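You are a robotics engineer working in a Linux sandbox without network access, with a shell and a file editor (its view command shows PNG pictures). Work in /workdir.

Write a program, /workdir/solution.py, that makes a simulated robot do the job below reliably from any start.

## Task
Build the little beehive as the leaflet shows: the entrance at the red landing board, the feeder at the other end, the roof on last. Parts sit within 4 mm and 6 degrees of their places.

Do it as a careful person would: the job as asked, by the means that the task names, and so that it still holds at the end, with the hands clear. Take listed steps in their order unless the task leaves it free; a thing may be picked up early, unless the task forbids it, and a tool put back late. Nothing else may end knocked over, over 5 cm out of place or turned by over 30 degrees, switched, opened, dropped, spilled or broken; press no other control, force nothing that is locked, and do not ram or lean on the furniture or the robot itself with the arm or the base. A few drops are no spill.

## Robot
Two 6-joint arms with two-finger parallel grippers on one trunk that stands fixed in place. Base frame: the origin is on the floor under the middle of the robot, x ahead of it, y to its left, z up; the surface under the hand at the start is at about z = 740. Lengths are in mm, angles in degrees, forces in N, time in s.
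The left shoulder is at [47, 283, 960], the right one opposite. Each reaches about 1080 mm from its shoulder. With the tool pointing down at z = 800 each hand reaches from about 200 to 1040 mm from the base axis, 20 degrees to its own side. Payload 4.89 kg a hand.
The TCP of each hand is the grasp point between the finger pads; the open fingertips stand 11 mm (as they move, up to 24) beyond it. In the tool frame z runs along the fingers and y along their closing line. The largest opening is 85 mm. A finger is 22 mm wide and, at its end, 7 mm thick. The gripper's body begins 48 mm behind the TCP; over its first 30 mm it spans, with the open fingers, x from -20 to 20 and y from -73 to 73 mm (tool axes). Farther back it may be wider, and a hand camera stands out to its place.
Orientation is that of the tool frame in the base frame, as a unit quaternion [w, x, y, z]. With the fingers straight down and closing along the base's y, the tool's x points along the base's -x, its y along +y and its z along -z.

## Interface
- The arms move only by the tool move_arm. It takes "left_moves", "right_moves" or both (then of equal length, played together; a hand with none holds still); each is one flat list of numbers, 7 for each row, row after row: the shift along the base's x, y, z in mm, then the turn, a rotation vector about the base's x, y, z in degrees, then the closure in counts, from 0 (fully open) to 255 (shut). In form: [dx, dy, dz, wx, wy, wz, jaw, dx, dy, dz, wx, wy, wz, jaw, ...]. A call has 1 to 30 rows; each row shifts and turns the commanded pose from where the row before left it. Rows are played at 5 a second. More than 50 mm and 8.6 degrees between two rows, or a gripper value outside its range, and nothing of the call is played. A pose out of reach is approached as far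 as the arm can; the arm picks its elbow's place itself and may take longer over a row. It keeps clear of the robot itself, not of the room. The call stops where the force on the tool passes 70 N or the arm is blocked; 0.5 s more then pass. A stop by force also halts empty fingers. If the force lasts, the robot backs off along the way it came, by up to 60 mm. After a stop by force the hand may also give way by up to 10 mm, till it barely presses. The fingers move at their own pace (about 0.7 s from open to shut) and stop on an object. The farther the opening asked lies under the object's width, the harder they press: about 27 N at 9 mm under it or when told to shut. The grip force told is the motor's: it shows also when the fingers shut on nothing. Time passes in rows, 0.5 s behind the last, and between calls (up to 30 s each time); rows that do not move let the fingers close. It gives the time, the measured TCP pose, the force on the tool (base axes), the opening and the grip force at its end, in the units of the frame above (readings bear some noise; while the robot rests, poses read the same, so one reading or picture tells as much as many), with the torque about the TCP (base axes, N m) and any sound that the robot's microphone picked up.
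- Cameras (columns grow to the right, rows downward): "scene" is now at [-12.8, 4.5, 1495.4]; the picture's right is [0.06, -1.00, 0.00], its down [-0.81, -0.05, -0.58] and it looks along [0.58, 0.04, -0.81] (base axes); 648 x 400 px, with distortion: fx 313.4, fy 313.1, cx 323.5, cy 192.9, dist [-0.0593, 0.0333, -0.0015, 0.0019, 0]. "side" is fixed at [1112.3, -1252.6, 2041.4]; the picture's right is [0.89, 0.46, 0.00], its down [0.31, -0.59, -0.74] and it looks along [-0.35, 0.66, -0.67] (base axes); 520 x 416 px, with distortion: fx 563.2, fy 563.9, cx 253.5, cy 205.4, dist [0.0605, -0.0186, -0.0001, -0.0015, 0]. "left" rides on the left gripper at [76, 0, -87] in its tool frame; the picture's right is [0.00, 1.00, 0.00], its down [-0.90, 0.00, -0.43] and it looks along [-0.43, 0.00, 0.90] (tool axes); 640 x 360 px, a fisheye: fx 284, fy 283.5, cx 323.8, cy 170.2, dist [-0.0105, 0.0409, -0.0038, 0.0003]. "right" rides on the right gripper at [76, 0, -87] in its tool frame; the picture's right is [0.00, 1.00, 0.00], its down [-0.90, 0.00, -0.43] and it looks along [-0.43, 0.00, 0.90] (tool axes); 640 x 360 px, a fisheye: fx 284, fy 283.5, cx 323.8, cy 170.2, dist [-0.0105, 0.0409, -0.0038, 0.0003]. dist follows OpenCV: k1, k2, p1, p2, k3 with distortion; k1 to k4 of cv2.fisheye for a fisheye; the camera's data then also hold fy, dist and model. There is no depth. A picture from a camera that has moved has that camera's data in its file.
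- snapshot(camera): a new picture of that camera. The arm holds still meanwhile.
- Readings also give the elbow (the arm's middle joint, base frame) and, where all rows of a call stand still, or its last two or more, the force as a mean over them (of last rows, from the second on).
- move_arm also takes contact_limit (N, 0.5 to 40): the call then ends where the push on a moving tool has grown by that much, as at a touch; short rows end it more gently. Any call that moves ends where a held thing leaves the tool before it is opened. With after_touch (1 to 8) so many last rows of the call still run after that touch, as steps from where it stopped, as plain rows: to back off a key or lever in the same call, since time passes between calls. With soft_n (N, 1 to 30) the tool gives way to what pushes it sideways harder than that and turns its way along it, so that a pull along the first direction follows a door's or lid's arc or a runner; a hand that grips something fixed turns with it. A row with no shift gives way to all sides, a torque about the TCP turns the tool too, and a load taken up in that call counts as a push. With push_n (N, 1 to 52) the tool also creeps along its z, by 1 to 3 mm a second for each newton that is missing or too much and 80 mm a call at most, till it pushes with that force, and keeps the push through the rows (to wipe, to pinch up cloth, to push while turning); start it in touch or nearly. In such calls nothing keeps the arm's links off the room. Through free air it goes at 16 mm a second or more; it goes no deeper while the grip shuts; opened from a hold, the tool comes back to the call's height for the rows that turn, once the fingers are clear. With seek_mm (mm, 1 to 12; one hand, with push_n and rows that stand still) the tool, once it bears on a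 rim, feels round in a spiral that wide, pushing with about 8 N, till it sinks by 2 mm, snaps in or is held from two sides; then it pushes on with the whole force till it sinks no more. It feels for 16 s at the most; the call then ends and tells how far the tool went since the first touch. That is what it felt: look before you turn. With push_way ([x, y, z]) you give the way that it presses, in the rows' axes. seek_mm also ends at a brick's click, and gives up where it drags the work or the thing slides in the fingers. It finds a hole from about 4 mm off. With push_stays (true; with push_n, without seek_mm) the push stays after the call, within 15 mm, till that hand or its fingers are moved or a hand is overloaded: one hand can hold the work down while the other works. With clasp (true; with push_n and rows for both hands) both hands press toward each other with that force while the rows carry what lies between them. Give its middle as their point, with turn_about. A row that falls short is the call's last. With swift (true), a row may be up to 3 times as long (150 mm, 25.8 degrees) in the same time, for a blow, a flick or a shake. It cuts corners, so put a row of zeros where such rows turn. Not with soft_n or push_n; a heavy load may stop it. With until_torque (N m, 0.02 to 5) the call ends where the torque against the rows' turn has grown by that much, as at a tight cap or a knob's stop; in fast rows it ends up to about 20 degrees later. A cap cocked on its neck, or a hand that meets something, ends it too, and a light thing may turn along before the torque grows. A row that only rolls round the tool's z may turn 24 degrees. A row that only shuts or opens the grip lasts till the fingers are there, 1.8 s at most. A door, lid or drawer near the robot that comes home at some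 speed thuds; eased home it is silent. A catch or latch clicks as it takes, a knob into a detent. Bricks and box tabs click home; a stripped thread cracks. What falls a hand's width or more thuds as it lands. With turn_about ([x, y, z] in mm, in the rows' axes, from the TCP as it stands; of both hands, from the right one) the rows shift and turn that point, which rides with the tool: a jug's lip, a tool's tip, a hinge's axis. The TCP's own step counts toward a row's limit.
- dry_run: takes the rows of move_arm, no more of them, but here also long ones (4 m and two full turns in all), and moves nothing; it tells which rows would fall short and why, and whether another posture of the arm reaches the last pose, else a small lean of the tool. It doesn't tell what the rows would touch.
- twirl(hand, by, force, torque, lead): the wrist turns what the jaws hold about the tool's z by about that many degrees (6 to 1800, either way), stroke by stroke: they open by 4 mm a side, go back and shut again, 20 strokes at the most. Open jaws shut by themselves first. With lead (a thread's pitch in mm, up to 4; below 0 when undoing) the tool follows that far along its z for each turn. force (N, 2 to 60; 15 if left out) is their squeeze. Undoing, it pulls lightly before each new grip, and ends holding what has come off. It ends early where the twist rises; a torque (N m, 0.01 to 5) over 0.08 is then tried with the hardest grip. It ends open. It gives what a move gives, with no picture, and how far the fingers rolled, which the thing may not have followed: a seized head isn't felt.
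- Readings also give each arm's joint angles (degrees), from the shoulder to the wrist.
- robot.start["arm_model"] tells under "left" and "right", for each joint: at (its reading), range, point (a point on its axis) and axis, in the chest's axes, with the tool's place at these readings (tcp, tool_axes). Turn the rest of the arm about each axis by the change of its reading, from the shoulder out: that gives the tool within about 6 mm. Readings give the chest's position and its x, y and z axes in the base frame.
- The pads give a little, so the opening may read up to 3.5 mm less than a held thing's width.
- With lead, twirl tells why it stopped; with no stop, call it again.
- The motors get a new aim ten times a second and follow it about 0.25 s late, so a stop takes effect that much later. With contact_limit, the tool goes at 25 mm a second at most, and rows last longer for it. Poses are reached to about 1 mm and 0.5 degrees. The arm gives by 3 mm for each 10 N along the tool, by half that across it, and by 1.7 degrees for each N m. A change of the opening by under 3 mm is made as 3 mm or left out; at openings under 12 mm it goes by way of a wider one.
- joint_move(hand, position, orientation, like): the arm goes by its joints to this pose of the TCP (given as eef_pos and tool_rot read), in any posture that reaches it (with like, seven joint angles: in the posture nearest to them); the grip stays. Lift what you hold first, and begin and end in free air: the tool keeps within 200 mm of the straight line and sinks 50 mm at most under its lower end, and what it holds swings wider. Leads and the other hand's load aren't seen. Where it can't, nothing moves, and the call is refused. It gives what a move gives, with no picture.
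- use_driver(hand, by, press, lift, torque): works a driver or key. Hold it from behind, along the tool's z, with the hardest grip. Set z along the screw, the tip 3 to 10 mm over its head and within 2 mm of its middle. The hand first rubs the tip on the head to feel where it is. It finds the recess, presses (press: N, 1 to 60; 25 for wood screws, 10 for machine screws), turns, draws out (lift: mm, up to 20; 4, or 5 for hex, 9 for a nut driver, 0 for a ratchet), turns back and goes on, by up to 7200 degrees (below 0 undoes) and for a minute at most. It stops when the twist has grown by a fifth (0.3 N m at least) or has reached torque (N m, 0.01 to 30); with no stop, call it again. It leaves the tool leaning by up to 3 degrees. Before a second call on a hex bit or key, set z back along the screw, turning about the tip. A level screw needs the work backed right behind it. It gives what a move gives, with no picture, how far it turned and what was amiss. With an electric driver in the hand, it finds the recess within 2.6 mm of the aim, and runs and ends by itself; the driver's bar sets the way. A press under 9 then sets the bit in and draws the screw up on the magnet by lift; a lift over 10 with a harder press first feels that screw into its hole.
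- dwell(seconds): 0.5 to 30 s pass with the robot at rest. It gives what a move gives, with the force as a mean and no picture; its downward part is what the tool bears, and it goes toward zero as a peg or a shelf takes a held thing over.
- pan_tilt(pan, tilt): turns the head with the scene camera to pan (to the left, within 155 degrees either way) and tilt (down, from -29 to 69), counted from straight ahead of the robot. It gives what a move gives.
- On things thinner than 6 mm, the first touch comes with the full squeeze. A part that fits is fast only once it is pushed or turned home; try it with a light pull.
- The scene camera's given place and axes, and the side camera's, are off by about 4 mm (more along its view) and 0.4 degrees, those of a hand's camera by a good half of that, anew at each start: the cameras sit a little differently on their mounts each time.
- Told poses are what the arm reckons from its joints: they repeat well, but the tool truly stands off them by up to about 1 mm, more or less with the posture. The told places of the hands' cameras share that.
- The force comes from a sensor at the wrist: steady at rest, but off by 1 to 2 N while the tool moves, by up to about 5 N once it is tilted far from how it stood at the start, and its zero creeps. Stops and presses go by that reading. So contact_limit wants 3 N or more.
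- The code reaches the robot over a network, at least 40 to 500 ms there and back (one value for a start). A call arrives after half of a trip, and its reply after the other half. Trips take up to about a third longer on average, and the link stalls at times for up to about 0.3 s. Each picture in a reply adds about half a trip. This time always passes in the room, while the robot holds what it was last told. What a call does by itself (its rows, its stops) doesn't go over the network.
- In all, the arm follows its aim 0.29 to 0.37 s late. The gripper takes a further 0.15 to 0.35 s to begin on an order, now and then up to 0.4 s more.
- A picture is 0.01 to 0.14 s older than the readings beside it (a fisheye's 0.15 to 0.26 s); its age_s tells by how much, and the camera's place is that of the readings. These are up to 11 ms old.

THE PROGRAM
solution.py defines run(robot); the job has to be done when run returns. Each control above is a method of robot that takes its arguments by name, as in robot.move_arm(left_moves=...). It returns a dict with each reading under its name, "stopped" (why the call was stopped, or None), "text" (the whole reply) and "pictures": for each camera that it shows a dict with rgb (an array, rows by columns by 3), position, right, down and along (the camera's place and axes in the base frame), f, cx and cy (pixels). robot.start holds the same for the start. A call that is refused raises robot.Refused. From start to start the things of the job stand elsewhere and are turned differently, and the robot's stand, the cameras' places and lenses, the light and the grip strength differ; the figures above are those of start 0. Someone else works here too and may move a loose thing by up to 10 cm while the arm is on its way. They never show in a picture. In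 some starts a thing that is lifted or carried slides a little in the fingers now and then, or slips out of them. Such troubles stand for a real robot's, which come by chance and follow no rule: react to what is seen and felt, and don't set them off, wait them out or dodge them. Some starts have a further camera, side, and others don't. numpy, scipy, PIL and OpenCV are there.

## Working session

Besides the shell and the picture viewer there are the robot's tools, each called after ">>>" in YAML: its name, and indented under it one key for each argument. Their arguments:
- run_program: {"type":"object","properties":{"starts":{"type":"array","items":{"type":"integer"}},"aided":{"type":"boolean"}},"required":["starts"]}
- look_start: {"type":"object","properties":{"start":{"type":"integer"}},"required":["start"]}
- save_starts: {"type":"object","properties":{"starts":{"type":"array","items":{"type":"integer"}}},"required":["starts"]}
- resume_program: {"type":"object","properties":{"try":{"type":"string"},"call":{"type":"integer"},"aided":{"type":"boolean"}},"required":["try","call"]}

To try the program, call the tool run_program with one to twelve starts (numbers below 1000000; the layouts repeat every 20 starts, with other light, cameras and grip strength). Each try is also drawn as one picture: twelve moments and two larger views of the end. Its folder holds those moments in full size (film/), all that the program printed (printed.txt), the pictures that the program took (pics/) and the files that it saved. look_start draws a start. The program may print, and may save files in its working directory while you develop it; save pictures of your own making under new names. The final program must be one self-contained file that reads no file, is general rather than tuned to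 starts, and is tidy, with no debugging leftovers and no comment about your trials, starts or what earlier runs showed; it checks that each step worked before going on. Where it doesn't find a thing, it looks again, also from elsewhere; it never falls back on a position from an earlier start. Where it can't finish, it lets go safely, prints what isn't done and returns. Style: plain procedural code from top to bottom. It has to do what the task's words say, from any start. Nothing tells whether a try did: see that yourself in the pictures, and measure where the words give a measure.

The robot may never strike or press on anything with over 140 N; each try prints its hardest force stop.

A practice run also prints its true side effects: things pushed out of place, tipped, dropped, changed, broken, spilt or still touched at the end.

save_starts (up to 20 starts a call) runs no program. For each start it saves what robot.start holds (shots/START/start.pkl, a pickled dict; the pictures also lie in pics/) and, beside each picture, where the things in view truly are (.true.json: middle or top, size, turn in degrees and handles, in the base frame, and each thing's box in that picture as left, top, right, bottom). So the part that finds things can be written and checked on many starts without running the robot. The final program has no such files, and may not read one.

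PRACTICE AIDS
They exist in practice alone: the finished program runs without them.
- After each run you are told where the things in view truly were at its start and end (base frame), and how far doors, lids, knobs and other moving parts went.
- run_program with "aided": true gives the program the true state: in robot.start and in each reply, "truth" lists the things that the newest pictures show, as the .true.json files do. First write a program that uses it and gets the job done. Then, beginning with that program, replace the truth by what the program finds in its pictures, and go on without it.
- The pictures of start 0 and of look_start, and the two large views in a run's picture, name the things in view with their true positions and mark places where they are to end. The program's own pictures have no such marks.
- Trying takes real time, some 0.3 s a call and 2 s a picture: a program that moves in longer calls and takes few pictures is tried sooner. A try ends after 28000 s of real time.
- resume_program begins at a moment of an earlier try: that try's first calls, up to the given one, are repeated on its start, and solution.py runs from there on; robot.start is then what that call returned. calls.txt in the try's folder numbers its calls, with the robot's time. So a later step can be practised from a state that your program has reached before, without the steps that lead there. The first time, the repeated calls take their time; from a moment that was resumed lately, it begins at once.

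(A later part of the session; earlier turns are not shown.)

>>> run_program:
  starts: [240,241,242,245,248,249,251,252,254,256,258,259]

```text
start 240: the program ran to its end; ended at 1213 s after 453 calls; force stops 0; side effects: none; picture: runs/032_start240/film.png
truly, at the start (base frame, mm): grooved post middle [370.0, 130.0, 810.0], turned -90.0 degrees; grooved post middle [370.0, 72.0, 810.0], turned -90.0 degrees; grooved post middle [370.0, 14.0, 810.0], turned -90.0 degrees; grooved post middle [370.0, -44.0, 810.0], turned -90.0 degrees; notched side wall middle [652.0, 318.0, 803.0], turned -90.0 degrees; notched side wall middle [610.0, 318.0, 803.0], turned -90.0 degrees; plain end wall middle [568.0, 388.0, 803.0], turned -90.0 degrees; entrance wall middle [563.0, 248.0, 803.0], turned -90.0 degrees; entrance slide middle [662.0, 104.0, 747.0], turned -134.0 degrees; syrup feeder middle [602.0, -225.0, 799.0], turned -90.0 degrees; comb frame middle [602.0, -261.0, 800.0], turned -90.0 degrees; comb frame middle [602.0, -297.0, 800.0], turned -90.0 degrees; comb frame middle [602.0, -333.0, 800.0], turned -90.0 degrees; comb frame middle [602.0, -369.0, 800.0], turned -90.0 degrees; comb frame middle [602.0, -405.0, 800.0], turned -90.0 degrees; crown board middle [406.0, -357.0, 752.0], turned -89.0 degrees
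truly, at the end (base frame, mm): grooved post middle [602.0, -108.0, 815.0], turned -89.0 degrees; grooved post middle [602.0, 128.0, 815.0], turned 0.0 degrees; grooved post middle [468.0, 128.0, 815.0], turned 90.0 degrees; grooved post middle [468.0, -108.0, 815.0], turned 180.0 degrees; notched side wall middle [468.0, 10.0, 819.0], turned 90.0 degrees; notched side wall middle [602.0, 10.0, 819.0], turned -90.0 degrees; plain end wall middle [534.0, 129.0, 819.0], turned 0.0 degrees; entrance wall middle [535.0, -113.0, 819.0], turned 0.0 degrees; entrance slide middle [535.0, -125.0, 787.0], turned 0.0 degrees; syrup feeder middle [535.0, 101.0, 827.0], turned 90.0 degrees; comb frame middle [535.0, -80.0, 828.0], turned -90.0 degrees; comb frame middle [534.0, -44.0, 828.0], turned -90.0 degrees; comb frame middle [535.0, -8.0, 828.0], turned -90.0 degrees; comb frame middle [535.0, 28.0, 828.0], turned -90.0 degrees; comb frame middle [534.0, 64.0, 828.0], turned -90.0 degrees; crown board middle [534.0, 10.0, 886.0], turned -90.0 degrees
The hive is built.

start 241: the program ran to its end; ended at 1274 s after 451 calls; force stops 0; side effects: none; picture: runs/032_start241/film.png
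truly, at the start (base frame, mm): grooved post middle [370.0, 80.0, 810.0], turned -90.0 degrees; grooved post middle [370.0, 22.0, 810.0], turned -90.0 degrees; grooved post middle [370.0, -36.0, 810.0], turned -90.0 degrees; grooved post middle [369.0, -94.0, 810.0], turned -91.0 degrees; notched side wall middle [652.0, 268.0, 803.0], turned -90.0 degrees; notched side wall middle [610.0, 268.0, 803.0], turned -90.0 degrees; plain end wall middle [568.0, 338.0, 803.0], turned -90.0 degrees; entrance wall middle [563.0, 198.0, 803.0], turned -90.0 degrees; entrance slide middle [403.0, -99.0, 759.0], turned -89.0 degrees; syrup feeder middle [602.0, -275.0, 799.0], turned -90.0 degrees; comb frame middle [602.0, -311.0, 800.0], turned -90.0 degrees; comb frame middle [602.0, -347.0, 800.0], turned -90.0 degrees; comb frame middle [602.0, -383.0, 800.0], turned -90.0 degrees; comb frame middle [602.0, -419.0, 800.0], turned -90.0 degrees; comb frame middle [602.0, -455.0, 800.0], turned -90.0 degrees; crown board middle [394.0, -401.0, 752.0], turned -93.0 degrees
truly, at the end (base frame, mm): grooved post middle [602.0, -158.0, 815.0], turned -90.0 degrees; grooved post middle [602.0, 77.0, 815.0], turned 0.0 degrees; grooved post middle [468.0, 77.0, 815.0], turned 90.0 degrees; grooved post middle [468.0, -158.0, 815.0], turned 180.0 degrees; notched side wall middle [468.0, -41.0, 819.0], turned 90.0 degrees; notched side wall middle [601.0, -40.0, 819.0], turned 90.0 degrees; plain end wall middle [534.0, 77.0, 819.0], turned 0.0 degrees; entrance wall middle [535.0, -162.0, 819.0], turned 0.0 degrees; entrance slide middle [535.0, -174.0, 787.0], turned 0.0 degrees; syrup feeder middle [534.0, 50.0, 827.0], turned 90.0 degrees; comb frame middle [535.0,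 -130.0, 828.0], turned -90.0 degrees; comb frame middle [534.0, -94.0, 828.0], turned -90.0 degrees; comb frame middle [535.0, -58.0, 828.0], turned -90.0 degrees; comb frame middle [535.0, -22.0, 828.0], turned -89.0 degrees; comb frame middle [535.0, 14.0, 828.0], turned -90.0 degrees; crown board middle [535.0, -40.0, 886.0], turned -90.0 degrees
The hive is built.

start 242: the program ran to its end; ended at 1746 s after 665 calls; force stops 0; side effects: none; picture: runs/032_start242/film.png
truly, at the start (base frame, mm): grooved post middle [320.0, 30.0, 810.0], turned -90.0 degrees; grooved post middle [320.0, -28.0, 810.0], turned -90.0 degrees; grooved post middle [320.0, -86.0, 810.0], turned -90.0 degrees; grooved post middle [320.0, -144.0, 810.0], turned -90.0 degrees; notched side wall middle [602.0, 218.0, 803.0], turned -90.0 degrees; notched side wall middle [560.0, 218.0, 803.0], turned -90.0 degrees; plain end wall middle [518.0, 288.0, 803.0], turned -90.0 degrees; entrance wall middle [513.0, 148.0, 803.0], turned -90.0 degrees; entrance slide middle [635.0, -254.0, 747.0], turned -11.0 degrees; syrup feeder middle [667.0, -406.0, 787.0], turned -167.0 degrees; comb frame middle [552.0, -361.0, 800.0], turned -90.0 degrees; comb frame middle [552.0, -397.0, 800.0], turned -90.0 degrees; comb frame middle [552.0, -433.0, 800.0], turned -90.0 degrees; comb frame middle [552.0, -469.0, 800.0], turned -90.0 degrees; comb frame middle [552.0, -505.0, 800.0], turned -90.0 degrees; crown board middle [348.0, -441.0, 752.0], turned -87.0 degrees
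truly, at the end (base frame, mm): grooved post middle [552.0, -208.0, 815.0], turned -91.0 degrees; grooved post middle [552.0, 28.0, 815.0], turned 0.0 degrees; grooved post middle [418.0, 28.0, 815.0], turned 90.0 degrees; grooved post middle [418.0, -208.0, 815.0], turned -179.0 degrees; notched side wall middle [418.0, -89.0, 819.0], turned -90.0 degrees; notched side wall middle [553.0, -90.0, 819.0], turned -90.0 degrees; plain end wall middle [485.0, 29.0, 819.0], turned 0.0 degrees; entrance wall middle [485.0, -212.0, 819.0], turned 0.0 degrees; entrance slide middle [485.0, -224.0, 787.0], turned 0.0 degrees; syrup feeder middle [485.0, 0.0, 827.0], turned 90.0 degrees; comb frame middle [485.0, -36.0, 828.0], turned -90.0 degrees; comb frame middle [485.0, -72.0, 828.0], turned -90.0 degrees; comb frame middle [485.0, -144.0, 828.0], turned -90.0 degrees; comb frame middle [485.0, -108.0, 828.0], turned -90.0 degrees; comb frame middle [485.0, -180.0, 828.0], turned -90.0 degrees; crown board middle [485.0, -90.0, 886.0], turned -90.0 degrees
The hive is built.

start 245: the program ran to its end; ended at 1004 s after 429 calls; force stops 0; side effects: none; picture: runs/032_start245/film.png
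truly, at the start (base frame, mm): grooved post middle [370.0, 130.0, 810.0], turned -90.0 degrees; grooved post middle [370.0, 72.0, 810.0], turned -90.0 degrees; grooved post middle [370.0, 14.0, 810.0], turned -90.0 degrees; grooved post middle [370.0, -44.0, 810.0], turned -90.0 degrees; notched side wall middle [652.0, 318.0, 803.0], turned -90.0 degrees; notched side wall middle [610.0, 318.0, 803.0], turned -90.0 degrees; plain end wall middle [568.0, 388.0, 803.0], turned -90.0 degrees; entrance wall middle [563.0, 248.0, 803.0], turned -90.0 degrees; entrance slide middle [370.0, -86.0, 781.0], turned 0.0 degrees; syrup feeder middle [602.0, -225.0, 799.0], turned -90.0 degrees; comb frame middle [602.0, -261.0, 800.0], turned -90.0 degrees; comb frame middle [602.0, -297.0, 800.0], turned -90.0 degrees; comb frame middle [602.0, -333.0, 800.0], turned -90.0 degrees; comb frame middle [602.0, -369.0, 800.0], turned -90.0 degrees; comb frame middle [602.0, -405.0, 800.0], turned -90.0 degrees; crown board middle [406.0, -321.0, 752.0], turned -95.0 degrees
truly, at the end (base frame, mm): grooved post middle [602.0, -108.0, 816.0], turned -90.0 degrees; grooved post middle [468.0, 128.0, 816.0], turned 89.0 degrees; grooved post middle [602.0, 128.0, 816.0], turned 2.0 degrees; grooved post middle [468.0, -108.0, 815.0], turned 180.0 degrees; notched side wall middle [468.0, 10.0, 819.0], turned 90.0 degrees; notched side wall middle [602.0, 10.0, 819.0], turned -90.0 degrees; plain end wall middle [535.0, 127.0, 819.0], turned 0.0 degrees; entrance wall middle [535.0, -112.0, 819.0], turned 0.0 degrees; entrance slide middle [535.0, -124.0, 787.0], turned 0.0 degrees; syrup feeder middle [535.0, 100.0, 827.0], turned 90.0 degrees; comb frame middle [535.0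, -80.0, 828.0], turned -90.0 degrees; comb frame middle [535.0, -44.0, 828.0], turned -90.0 degrees; comb frame middle [535.0, -8.0, 828.0], turned -90.0 degrees; comb frame middle [536.0, 28.0, 828.0], turned -90.0 degrees; comb frame middle [535.0, 64.0, 828.0], turned -90.0 degrees; crown board middle [535.0, 10.0, 886.0], turned -90.0 degrees
The hive is built.

start 248: the program ran to its end; ended at 1134 s after 457 calls; force stops 0; side effects: none; picture: runs/032_start248/film.png
truly, at the start (base frame, mm): grooved post middle [270.0, 130.0, 810.0], turned -90.0 degrees; grooved post middle [270.0, 72.0, 810.0], turned -90.0 degrees; grooved post middle [270.0, 14.0, 810.0], turned -90.0 degrees; grooved post middle [270.0, -44.0, 810.0], turned -90.0 degrees; notched side wall middle [552.0, 318.0, 803.0], turned -90.0 degrees; notched side wall middle [510.0, 318.0, 803.0], turned -90.0 degrees; plain end wall middle [468.0, 388.0, 803.0], turned -90.0 degrees; entrance wall middle [463.0, 248.0, 803.0], turned -90.0 degrees; entrance slide middle [270.0, -86.0, 781.0], turned 0.0 degrees; syrup feeder middle [502.0, -225.0, 799.0], turned -90.0 degrees; comb frame middle [502.0, -261.0, 800.0], turned -90.0 degrees; comb frame middle [502.0, -297.0, 800.0], turned -90.0 degrees; comb frame middle [502.0, -333.0, 800.0], turned -90.0 degrees; comb frame middle [502.0, -369.0, 800.0], turned -90.0 degrees; comb frame middle [502.0, -405.0, 800.0], turned -90.0 degrees; crown board middle [310.0, -351.0, 752.0], turned -98.0 degrees
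truly, at the end (base frame, mm): grooved post middle [502.0, -108.0, 815.0], turned -90.0 degrees; grooved post middle [368.0, 128.0, 815.0], turned 90.0 degrees; grooved post middle [502.0, 128.0, 815.0], turned 0.0 degrees; grooved post middle [368.0, -108.0, 815.0], turned 179.0 degrees; notched side wall middle [368.0, 10.0, 819.0], turned 90.0 degrees; notched side wall middle [502.0, 10.0, 819.0], turned -90.0 degrees; plain end wall middle [435.0, 128.0, 819.0], turned 0.0 degrees; entrance wall middle [434.0, -112.0, 819.0], turned 0.0 degrees; entrance slide middle [435.0, -124.0, 787.0], turned 0.0 degrees; syrup feeder middle [435.0, 100.0, 827.0], turned 90.0 degrees; comb frame middle [435.0, 64.0, 828.0], turned -90.0 degrees; comb frame middle [436.0, 28.0, 828.0], turned -90.0 degrees; comb frame middle [436.0, -43.0, 828.0], turned -90.0 degrees; comb frame middle [435.0, -8.0, 828.0], turned -90.0 degrees; comb frame middle [435.0, -79.0, 828.0], turned -90.0 degrees; crown board middle [434.0, 10.0, 886.0], turned -90.0 degrees
The hive is built.

start 249: the program ran to its end; ended at 1710 s after 505 calls; force stops 0; side effects: none; picture: runs/032_start249/film.png
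truly, at the start (base frame, mm): grooved post middle [470.0, 130.0, 810.0], turned -90.0 degrees; grooved post middle [470.0, 72.0, 810.0], turned -90.0 degrees; grooved post middle [470.0, 14.0, 810.0], turned -90.0 degrees; grooved post middle [470.0, -44.0, 810.0], turned -90.0 degrees; notched side wall middle [752.0, 318.0, 803.0], turned -90.0 degrees; notched side wall middle [710.0, 318.0, 803.0], turned -90.0 degrees; plain end wall middle [668.0, 388.0, 803.0], turned -90.0 degrees; entrance wall middle [663.0, 248.0, 803.0], turned -90.0 degrees; entrance slide middle [499.0, 203.0, 747.0], turned 143.0 degrees; syrup feeder middle [702.0, -225.0, 799.0], turned -90.0 degrees; comb frame middle [702.0, -261.0, 800.0], turned -90.0 degrees; comb frame middle [702.0, -297.0, 800.0], turned -90.0 degrees; comb frame middle [702.0, -333.0, 800.0], turned -90.0 degrees; comb frame middle [702.0, -369.0, 800.0], turned -90.0 degrees; comb frame middle [702.0, -405.0, 800.0], turned -90.0 degrees; crown board middle [531.0, -383.0, 752.0], turned -91.0 degrees
truly, at the end (base frame, mm): grooved post middle [568.0, -108.0, 815.0], turned -180.0 degrees; grooved post middle [568.0, 128.0, 815.0], turned 90.0 degrees; grooved post middle [702.0, 128.0, 816.0], turned 0.0 degrees; grooved post middle [702.0, -108.0, 816.0], turned -89.0 degrees; notched side wall middle [568.0, 11.0, 819.0], turned 90.0 degrees; notched side wall middle [701.0, 11.0, 819.0], turned 90.0 degrees; plain end wall middle [634.0, 128.0, 819.0], turned 0.0 degrees; entrance wall middle [635.0, -112.0, 819.0], turned 0.0 degrees; entrance slide middle [635.0, -124.0, 787.0], turned 0.0 degrees; syrup feeder middle [636.0, 101.0, 827.0], turned 90.0 degrees; comb frame middle [636.0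, -79.0, 828.0], turned -90.0 degrees; comb frame middle [635.0, 65.0, 828.0], turned -90.0 degrees; comb frame middle [661.0, -141.0, 809.0], turned -96.0 degrees; comb frame middle [636.0, -6.0, 828.0], turned -90.0 degrees; comb frame middle [636.0, 30.0, 828.0], turned -90.0 degrees; crown board middle [531.0, -383.0, 752.0], turned -91.0 degrees
Not fitted: frame, crown board, cork, roof

start 251: the program ran to its end; ended at 1144 s after 457 calls; force stops 0; side effects: none; picture: runs/032_start251/film.png
truly, at the start (base frame, mm): grooved post middle [270.0, 230.0, 810.0], turned -90.0 degrees; grooved post middle [270.0, 172.0, 810.0], turned -90.0 degrees; grooved post middle [270.0, 114.0, 810.0], turned -90.0 degrees; grooved post middle [270.0, 56.0, 810.0], turned -90.0 degrees; notched side wall middle [552.0, 418.0, 803.0], turned -90.0 degrees; notched side wall middle [510.0, 418.0, 803.0], turned -90.0 degrees; plain end wall middle [468.0, 488.0, 803.0], turned -90.0 degrees; entrance wall middle [463.0, 348.0, 803.0], turned -90.0 degrees; entrance slide middle [591.0, 128.0, 747.0], turned -178.0 degrees; syrup feeder middle [502.0, -125.0, 799.0], turned -90.0 degrees; comb frame middle [502.0, -161.0, 800.0], turned -90.0 degrees; comb frame middle [502.0, -197.0, 800.0], turned -90.0 degrees; comb frame middle [502.0, -233.0, 800.0], turned -90.0 degrees; comb frame middle [502.0, -269.0, 800.0], turned -90.0 degrees; comb frame middle [502.0, -305.0, 800.0], turned -90.0 degrees; crown board middle [300.0, -245.0, 752.0], turned -84.0 degrees
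truly, at the end (base frame, mm): grooved post middle [502.0, -7.0, 816.0], turned -90.0 degrees; grooved post middle [368.0, 228.0, 815.0], turned 90.0 degrees; grooved post middle [368.0, -8.0, 815.0], turned -180.0 degrees; grooved post middle [502.0, 228.0, 815.0], turned 0.0 degrees; notched side wall middle [368.0, 111.0, 819.0], turned -90.0 degrees; notched side wall middle [502.0, 111.0, 819.0], turned 90.0 degrees; plain end wall middle [435.0, 228.0, 819.0], turned 0.0 degrees; entrance wall middle [435.0, -12.0, 819.0], turned 0.0 degrees; entrance slide middle [435.0, -24.0, 787.0], turned 0.0 degrees; syrup feeder middle [435.0, 202.0, 827.0], turned 90.0 degrees; comb frame middle [436.0, 21.0, 828.0], turned -90.0 degrees; comb frame middle [436.0, 58.0, 828.0], turned -90.0 degrees; comb frame middle [435.0, 93.0, 828.0], turned -90.0 degrees; comb frame middle [435.0, 129.0, 828.0], turned -90.0 degrees; comb frame middle [435.0, 165.0, 828.0], turned -90.0 degrees; crown board middle [435.0, 112.0, 886.0], turned -90.0 degrees
The hive is built.

start 252: the program ran to its end; ended at 1099 s after 453 calls; force stops 0; side effects: none; picture: runs/032_start252/film.png
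truly, at the start (base frame, mm): grooved post middle [270.0, 130.0, 810.0], turned -90.0 degrees; grooved post middle [270.0, 72.0, 810.0], turned -90.0 degrees; grooved post middle [270.0, 14.0, 810.0], turned -90.0 degrees; grooved post middle [270.0, -44.0, 810.0], turned -90.0 degrees; notched side wall middle [552.0, 318.0, 803.0], turned -90.0 degrees; notched side wall middle [510.0, 318.0, 803.0], turned -90.0 degrees; plain end wall middle [468.0, 388.0, 803.0], turned -90.0 degrees; entrance wall middle [463.0, 248.0, 803.0], turned -90.0 degrees; entrance slide middle [566.0, -63.0, 747.0], turned -82.0 degrees; syrup feeder middle [502.0, -225.0, 799.0], turned -90.0 degrees; comb frame middle [502.0, -261.0, 800.0], turned -90.0 degrees; comb frame middle [502.0, -297.0, 800.0], turned -90.0 degrees; comb frame middle [502.0, -333.0, 800.0], turned -90.0 degrees; comb frame middle [502.0, -369.0, 800.0], turned -90.0 degrees; comb frame middle [502.0, -405.0, 800.0], turned -90.0 degrees; crown board middle [312.0, -391.0, 752.0], turned -97.0 degrees
truly, at the end (base frame, mm): grooved post middle [502.0, -108.0, 815.0], turned -90.0 degrees; grooved post middle [368.0, 128.0, 815.0], turned 90.0 degrees; grooved post middle [502.0, 128.0, 815.0], turned 2.0 degrees; grooved post middle [368.0, -108.0, 815.0], turned 180.0 degrees; notched side wall middle [367.0, 10.0, 819.0], turned -90.0 degrees; notched side wall middle [502.0, 10.0, 819.0], turned -90.0 degrees; plain end wall middle [435.0, 128.0, 819.0], turned 0.0 degrees; entrance wall middle [434.0, -113.0, 819.0], turned 0.0 degrees; entrance slide middle [434.0, -125.0, 787.0], turned 0.0 degrees; syrup feeder middle [435.0, 100.0, 827.0], turned 90.0 degrees; comb frame middle [435.0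, 64.0, 828.0], turned -90.0 degrees; comb frame middle [435.0, -45.0, 828.0], turned -90.0 degrees; comb frame middle [435.0, -8.0, 828.0], turned -90.0 degrees; comb frame middle [435.0, 28.0, 828.0], turned -90.0 degrees; comb frame middle [435.0, -80.0, 828.0], turned -90.0 degrees; crown board middle [435.0, 10.0, 886.0], turned -90.0 degrees
The hive is built.

start 254: the program ran to its end; ended at 1069 s after 463 calls; force stops 0; side effects: none; picture: runs/032_start254/film.png
truly, at the start (base frame, mm): grooved post middle [470.0, 130.0, 810.0], turned -90.0 degrees; grooved post middle [470.0, 72.0, 810.0], turned -90.0 degrees; grooved post middle [470.0, 14.0, 810.0], turned -90.0 degrees; grooved post middle [470.0, -44.0, 810.0], turned -90.0 degrees; notched side wall middle [752.0, 318.0, 803.0], turned -90.0 degrees; notched side wall middle [710.0, 318.0, 803.0], turned -90.0 degrees; plain end wall middle [668.0, 388.0, 803.0], turned -90.0 degrees; entrance wall middle [663.0, 248.0, 803.0], turned -90.0 degrees; entrance slide middle [519.0, -35.0, 747.0], turned 90.0 degrees; syrup feeder middle [702.0, -225.0, 799.0], turned -90.0 degrees; comb frame middle [702.0, -261.0, 800.0], turned -90.0 degrees; comb frame middle [702.0, -297.0, 800.0], turned -90.0 degrees; comb frame middle [702.0, -333.0, 800.0], turned -90.0 degrees; comb frame middle [702.0, -369.0, 800.0], turned -90.0 degrees; comb frame middle [702.0, -405.0, 800.0], turned -90.0 degrees; crown board middle [498.0, -343.0, 752.0], turned -93.0 degrees
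truly, at the end (base frame, mm): grooved post middle [702.0, -108.0, 815.0], turned -90.0 degrees; grooved post middle [568.0, 128.0, 815.0], turned 90.0 degrees; grooved post middle [702.0, 128.0, 815.0], turned 0.0 degrees; grooved post middle [567.0, -108.0, 815.0], turned 180.0 degrees; notched side wall middle [567.0, 10.0, 819.0], turned 90.0 degrees; notched side wall middle [702.0, 10.0, 819.0], turned -90.0 degrees; plain end wall middle [634.0, 129.0, 819.0], turned 0.0 degrees; entrance wall middle [634.0, -112.0, 819.0], turned 0.0 degrees; entrance slide middle [633.0, -124.0, 787.0], turned 0.0 degrees; syrup feeder middle [635.0, 100.0, 827.0], turned 90.0 degrees; comb frame middle [635.0, 28.0, 828.0], turned -90.0 degrees; comb frame middle [635.0, -8.0, 828.0], turned -90.0 degrees; comb frame middle [635.0, -43.0, 828.0], turned -90.0 degrees; comb frame middle [634.0, 64.0, 828.0], turned -90.0 degrees; comb frame middle [634.0, -80.0, 828.0], turned -90.0 degrees; crown board middle [634.0, 10.0, 886.0], turned -90.0 degrees
The hive is built.

start 256: the program ran to its end; ended at 1102 s after 456 calls; force stops 0; side effects: none; picture: runs/032_start256/film.png
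truly, at the start (base frame, mm): grooved post middle [370.0, 130.0, 810.0], turned -90.0 degrees; grooved post middle [370.0, 72.0, 810.0], turned -90.0 degrees; grooved post middle [370.0, 14.0, 810.0], turned -90.0 degrees; grooved post middle [370.0, -44.0, 810.0], turned -90.0 degrees; notched side wall middle [652.0, 318.0, 803.0], turned -90.0 degrees; notched side wall middle [610.0, 318.0, 803.0], turned -90.0 degrees; plain end wall middle [568.0, 388.0, 803.0], turned -90.0 degrees; entrance wall middle [563.0, 248.0, 803.0], turned -90.0 degrees; entrance slide middle [370.0, -86.0, 781.0], turned 0.0 degrees; syrup feeder middle [602.0, -225.0, 799.0], turned -90.0 degrees; comb frame middle [602.0, -261.0, 800.0], turned -90.0 degrees; comb frame middle [602.0, -297.0, 800.0], turned -90.0 degrees; comb frame middle [602.0, -333.0, 800.0], turned -90.0 degrees; comb frame middle [602.0, -369.0, 800.0], turned -90.0 degrees; comb frame middle [602.0, -405.0, 800.0], turned -90.0 degrees; crown board middle [403.0, -330.0, 752.0], turned -94.0 degrees
truly, at the end (base frame, mm): grooved post middle [602.0, -108.0, 815.0], turned -90.0 degrees; grooved post middle [468.0, 128.0, 815.0], turned 90.0 degrees; grooved post middle [602.0, 128.0, 815.0], turned 0.0 degrees; grooved post middle [468.0, -109.0, 815.0], turned -180.0 degrees; notched side wall middle [468.0, 10.0, 819.0], turned -90.0 degrees; notched side wall middle [601.0, 10.0, 819.0], turned -90.0 degrees; plain end wall middle [534.0, 128.0, 819.0], turned 0.0 degrees; entrance wall middle [534.0, -113.0, 819.0], turned 0.0 degrees; entrance slide middle [535.0, -125.0, 787.0], turned 0.0 degrees; syrup feeder middle [534.0, 101.0, 827.0], turned 90.0 degrees; comb frame middle [534.0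, -80.0, 828.0], turned -90.0 degrees; comb frame middle [535.0, -43.0, 828.0], turned -90.0 degrees; comb frame middle [535.0, -7.0, 828.0], turned -90.0 degrees; comb frame middle [535.0, 29.0, 828.0], turned -90.0 degrees; comb frame middle [535.0, 64.0, 828.0], turned -90.0 degrees; crown board middle [534.0, 10.0, 886.0], turned -90.0 degrees
The hive is built.

start 258: the program ran to its end; ended at 1297 s after 504 calls; force stops 0; side effects: none; picture: runs/032_start258/film.png
truly, at the start (base frame, mm): grooved post middle [370.0, 80.0, 810.0], turned -90.0 degrees; grooved post middle [370.0, 22.0, 810.0], turned -90.0 degrees; grooved post middle [370.0, -36.0, 810.0], turned -90.0 degrees; grooved post middle [370.0, -94.0, 810.0], turned -90.0 degrees; notched side wall middle [652.0, 268.0, 803.0], turned -90.0 degrees; notched side wall middle [610.0, 268.0, 803.0], turned -90.0 degrees; plain end wall middle [568.0, 338.0, 803.0], turned -90.0 degrees; entrance wall middle [563.0, 198.0, 803.0], turned -90.0 degrees; entrance slide middle [370.0, -136.0, 781.0], turned 0.0 degrees; syrup feeder middle [602.0, -275.0, 799.0], turned -90.0 degrees; comb frame middle [602.0, -311.0, 800.0], turned -90.0 degrees; comb frame middle [602.0, -347.0, 800.0], turned -90.0 degrees; comb frame middle [602.0, -383.0, 800.0], turned -90.0 degrees; comb frame middle [602.0, -419.0, 800.0], turned -90.0 degrees; comb frame middle [602.0, -455.0, 800.0], turned -90.0 degrees; crown board middle [418.0, -412.0, 752.0], turned -88.0 degrees
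truly, at the end (base frame, mm): grooved post middle [468.0, -158.0, 815.0], turned -180.0 degrees; grooved post middle [468.0, 78.0, 815.0], turned 90.0 degrees; grooved post middle [602.0, 78.0, 815.0], turned 0.0 degrees; grooved post middle [602.0, -158.0, 815.0], turned -91.0 degrees; notched side wall middle [468.0, -39.0, 819.0], turned 90.0 degrees; notched side wall middle [602.0, -39.0, 819.0], turned 90.0 degrees; plain end wall middle [534.0, 78.0, 819.0], turned 0.0 degrees; entrance wall middle [535.0, -162.0, 819.0], turned 0.0 degrees; entrance slide middle [535.0, -174.0, 787.0], turned 0.0 degrees; syrup feeder middle [535.0, 52.0, 827.0], turned 90.0 degrees; comb frame middle [535.0, -129.0, 828.0], turned -90.0 degrees; comb frame middle [535.0, -93.0, 828.0], turned -90.0 degrees; comb frame middle [535.0, -57.0, 828.0], turned -90.0 degrees; comb frame middle [535.0, -21.0, 828.0], turned -90.0 degrees; comb frame middle [535.0, 15.0, 828.0], turned -90.0 degrees; crown board middle [534.0, -39.0, 886.0], turned -90.0 degrees
The hive is built.

start 259: the program ran to its end; ended at 1013 s after 424 calls; force stops 0; side effects: none; picture: runs/032_start259/film.png
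truly, at the start (base frame, mm): grooved post middle [370.0, 130.0, 810.0], turned -90.0 degrees; grooved post middle [370.0, 72.0, 810.0], turned -90.0 degrees; grooved post middle [370.0, 14.0, 810.0], turned -90.0 degrees; grooved post middle [370.0, -44.0, 810.0], turned -90.0 degrees; notched side wall middle [652.0, 318.0, 803.0], turned -90.0 degrees; notched side wall middle [610.0, 318.0, 803.0], turned -90.0 degrees; plain end wall middle [568.0, 388.0, 803.0], turned -90.0 degrees; entrance wall middle [563.0, 248.0, 803.0], turned -90.0 degrees; entrance slide middle [370.0, -86.0, 781.0], turned 0.0 degrees; syrup feeder middle [706.0, -208.0, 787.0], turned 175.0 degrees; comb frame middle [602.0, -261.0, 800.0], turned -90.0 degrees; comb frame middle [602.0, -297.0, 800.0], turned -90.0 degrees; comb frame middle [602.0, -333.0, 800.0], turned -90.0 degrees; comb frame middle [602.0, -369.0, 800.0], turned -90.0 degrees; comb frame middle [602.0, -405.0, 800.0], turned -90.0 degrees; crown board middle [415.0, -355.0, 752.0], turned -91.0 degrees
truly, at the end (base frame, mm): grooved post middle [602.0, -108.0, 815.0], turned -91.0 degrees; grooved post middle [603.0, 128.0, 815.0], turned 0.0 degrees; grooved post middle [468.0, 128.0, 815.0], turned 90.0 degrees; grooved post middle [468.0, -108.0, 815.0], turned 179.0 degrees; notched side wall middle [468.0, 11.0, 819.0], turned -90.0 degrees; notched side wall middle [603.0, 11.0, 819.0], turned -90.0 degrees; plain end wall middle [535.0, 129.0, 819.0], turned 0.0 degrees; entrance wall middle [535.0, -112.0, 819.0], turned 0.0 degrees; entrance slide middle [535.0, -124.0, 787.0], turned 0.0 degrees; syrup feeder middle [535.0, 102.0, 827.0], turned 90.0 degrees; comb frame middle [535.0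, 65.0, 828.0], turned -90.0 degrees; comb frame middle [536.0, 29.0, 828.0], turned -90.0 degrees; comb frame middle [535.0, -42.0, 828.0], turned -90.0 degrees; comb frame middle [535.0, -7.0, 828.0], turned -90.0 degrees; comb frame middle [535.0, -79.0, 828.0], turned -90.0 degrees; crown board middle [535.0, 11.0, 886.0], turned -90.0 degrees
The hive is built.
```

```bash
cd /workdir && ls runs/032_start249 runs/032_start249/film | tr '\n' ' '; ls runs/032_start249/pics | wc -l; grep -n -i -E "left the tool|thud" runs/032_start2*/calls.txt | cut -c1-170 | head; python - <<'E'
import cv2,glob
f=sorted(glob.glob('/workdir/runs/032_start240/film/*')); print([(x.split('/')[-1],cv2.imread(x).shape) for x in f[-3:]], cv2.imread('/workdir/runs/032_start240/film.png').shape)
E
tail -5 runs/032_start249/calls.txt | cut -c1-200
```

```text
runs/032_start249: calls.txt film film.png pics printed.txt solution.py  runs/032_start249/film: 00_0s.png 01_42s.png 02_82s.png 03_184s.png 04_262s.png 05_368s.png 06_515s.png 07_727s.png 08_963s.png 09_1226s.png 10_1511s.png 11_1710s.png 320
[('09_918s.png', (400, 640, 3)), ('10_1077s.png', (400, 640, 3)), ('11_1213s.png', (400, 640, 3))] (1000, 1280, 3)
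501 1668.7 s move_arm
502 1668.8 s snapshot
503 1673.5 s move_arm
504 1673.6 s snapshot
505 1709.7 s move_arm
```

View /workdir/runs/032_start249/film.png

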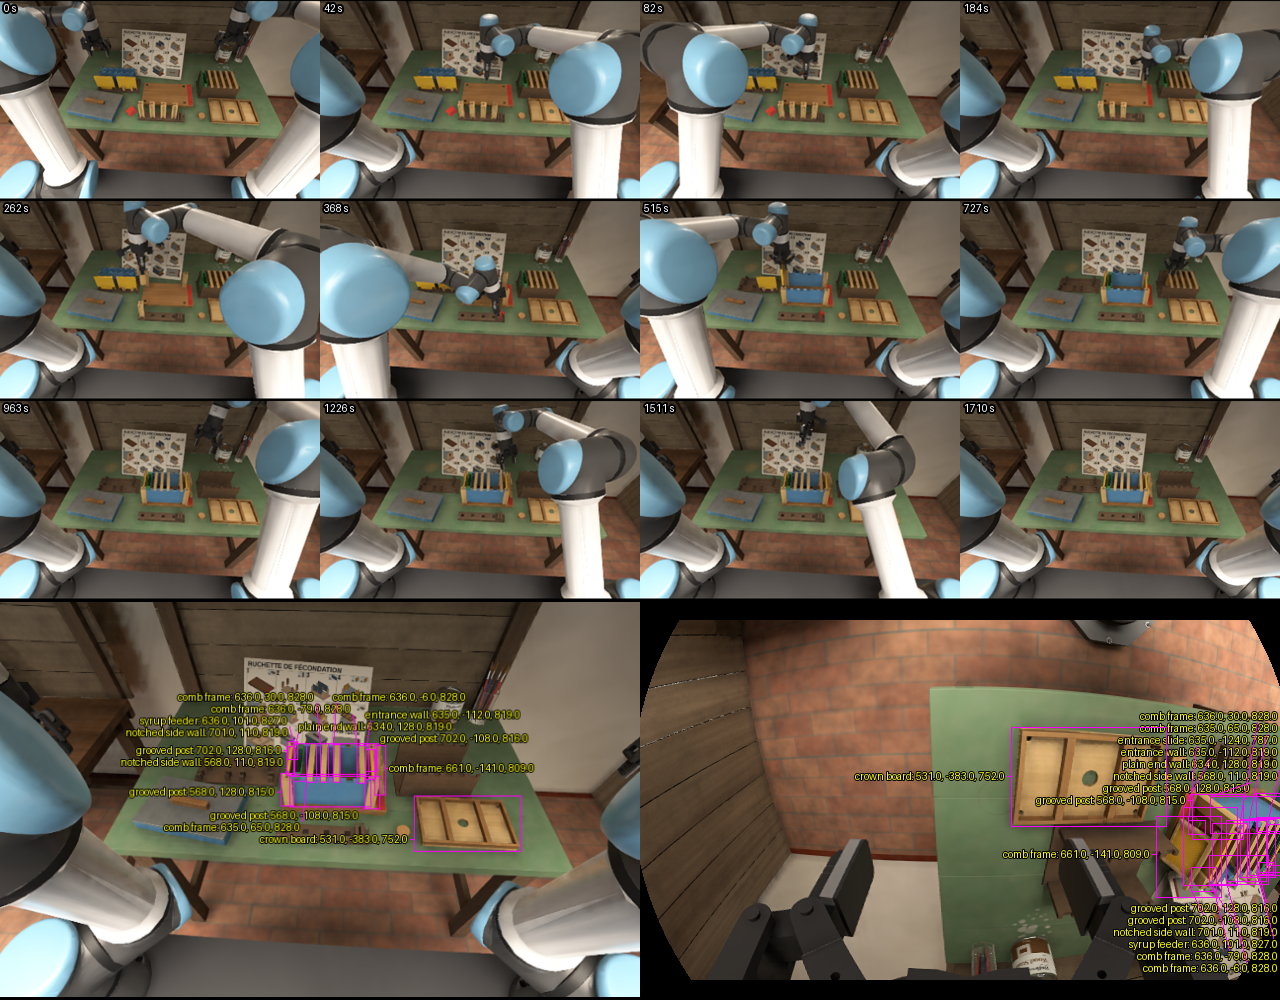

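```bash
cd /workdir && cmp solution.py dev/solution_032.py && ls runs | grep '^032' && ls runs/032_start240 runs/032_start240/film && ls runs/032_start240/pics | tail -20
```

```text
032_start240
032_start241
032_start242
032_start245
032_start248
032_start249
032_start251
032_start252
032_start254
032_start256
032_start258
032_start259
runs/032_start240:
calls.txt
film
film.png
pics
printed.txt
solution.py

runs/032_start240/film:
00_0s.png
01_45s.png
02_77s.png
03_159s.png
04_199s.png
05_291s.png
06_370s.png
07_528s.png
08_663s.png
09_918s.png
10_1077s.png
11_1213s.png
465_right.json
465_right.png
468_right.json
468_right.png
473_right.json
473_right.png
478_left.json
478_left.png
481_left.json
481_left.png
483_left.json
483_left.png
491_left.json
491_left.png
493_left.json
493_left.png
496_left.json
496_left.png
503_left.json
503_left.png
```

```bash
cd /workdir && ls runs/032_start240/pics | tr '\n' ' ' | tail -c 1500; echo; cat runs/032_start240/printed.txt | tail -20; tail -70 runs/032_start240/calls.txt; python3 -c "
from PIL import Image
im=Image.open('runs/032_start240/film.png'); print(im.size)"
```

```text
t.png 284_right.json 284_right.png 293_right.json 293_right.png 295_right.json 295_right.png 298_right.json 298_right.png 304_right.json 304_right.png 308_right.json 308_right.png 316_right.json 316_right.png 318_right.json 318_right.png 321_right.json 321_right.png 327_right.json 327_right.png 330_right.json 330_right.png 337_right.json 337_right.png 339_right.json 339_right.png 343_right.json 343_right.png 348_right.json 348_right.png 351_right.json 351_right.png 358_right.json 358_right.png 361_right.json 361_right.png 364_right.json 364_right.png 369_right.json 369_right.png 372_right.json 372_right.png 379_right.json 379_right.png 382_right.json 382_right.png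 385_right.json 385_right.png 390_right.json 390_right.png 393_right.json 393_right.png 400_right.json 400_right.png 403_right.json 403_right.png 406_right.json 406_right.png 411_right.json 411_right.png 414_right.json 414_right.png 421_right.json 421_right.png 423_right.json 423_right.png 427_right.json 427_right.png 432_right.json 432_right.png 435_right.json 435_right.png 442_right.json 442_right.png 444_right.json 444_right.png 447_right.json 447_right.png 453_right.json 453_right.png 456_right.json 456_right.png 463_right.json 463_right.png 465_right.json 465_right.png 468_right.json 468_right.png 473_right.json 473_right.png 478_left.json 478_left.png 481_left.json 481_left.png 483_left.json 483_left.png 491_left.json 491_left.png 493_left.json 493_left.png 496_left.json 496_left.png 503_left.json 503_left.png 
The hive is built.
384 1037.8 s snapshot
385 1040.1 s dry_run
386 1044.9 s move_arm
387 1045.3 s snapshot
388 1048.0 s move_arm
389 1050.3 s move_arm
390 1053.1 s move_arm
391 1055.5 s move_arm
392 1057.6 s move_arm
393 1062.7 s move_arm
394 1063.1 s snapshot
395 1066.4 s move_arm
396 1066.8 s snapshot
397 1069.9 s move_arm
398 1073.5 s move_arm
399 1073.8 s snapshot
400 1076.7 s move_arm
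401 1079.3 s move_arm
402 1081.7 s move_arm
403 1084.3 s move_arm
404 1084.6 s snapshot
405 1086.9 s dry_run
406 1091.1 s move_arm
407 1091.5 s snapshot
408 1093.9 s move_arm
409 1096.3 s move_arm
410 1098.8 s move_arm
411 1101.0 s move_arm
412 1103.2 s move_arm
413 1107.6 s move_arm
414 1108.0 s snapshot
415 1112.2 s move_arm
416 1112.5 s snapshot
417 1116.2 s move_arm
418 1119.7 s move_arm
419 1120.2 s snapshot
420 1123.6 s move_arm
421 1126.2 s move_arm
422 1128.5 s move_arm
423 1130.9 s move_arm
424 1131.3 s snapshot
425 1138.0 s move_arm
426 1138.4 s dry_run
427 1144.3 s move_arm
428 1144.7 s snapshot
429 1152.0 s move_arm
430 1153.2 s move_arm
431 1153.6 s snapshot
432 1160.4 s move_arm
433 1160.8 s snapshot
434 1163.6 s move_arm
435 1165.4 s move_arm
436 1168.4 s move_arm
437 1170.5 s move_arm
438 1172.7 s move_arm
439 1179.8 s move_arm
440 1181.8 s move_arm
441 1182.2 s snapshot
442 1185.3 s move_arm
443 1185.7 s snapshot
444 1188.8 s move_arm
445 1192.6 s move_arm
446 1193.0 s snapshot
447 1195.8 s move_arm
448 1198.2 s move_arm
449 1201.0 s move_arm
450 1203.4 s move_arm
451 1205.9 s move_arm
452 1206.3 s snapshot
453 1212.6 s move_arm
(1280, 1000)
```

```bash
cd /workdir && wc -l src/*.py && cat src/*main* 2>/dev/null | head -150; ls src
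```

```text
   14 src/00_head.py
  148 src/10_geometry.py
  107 src/20_models.py
   63 src/30_camera.py
  179 src/40_fit.py
  125 src/50_find.py
  194 src/55_identify.py
  225 src/60_motion.py
  189 src/70_plan.py
  176 src/75_survey.py
  391 src/80_job.py
 1811 total
00_head.py
10_geometry.py
20_models.py
30_camera.py
40_fit.py
50_find.py
55_identify.py
60_motion.py
70_plan.py
75_survey.py
80_job.py
```

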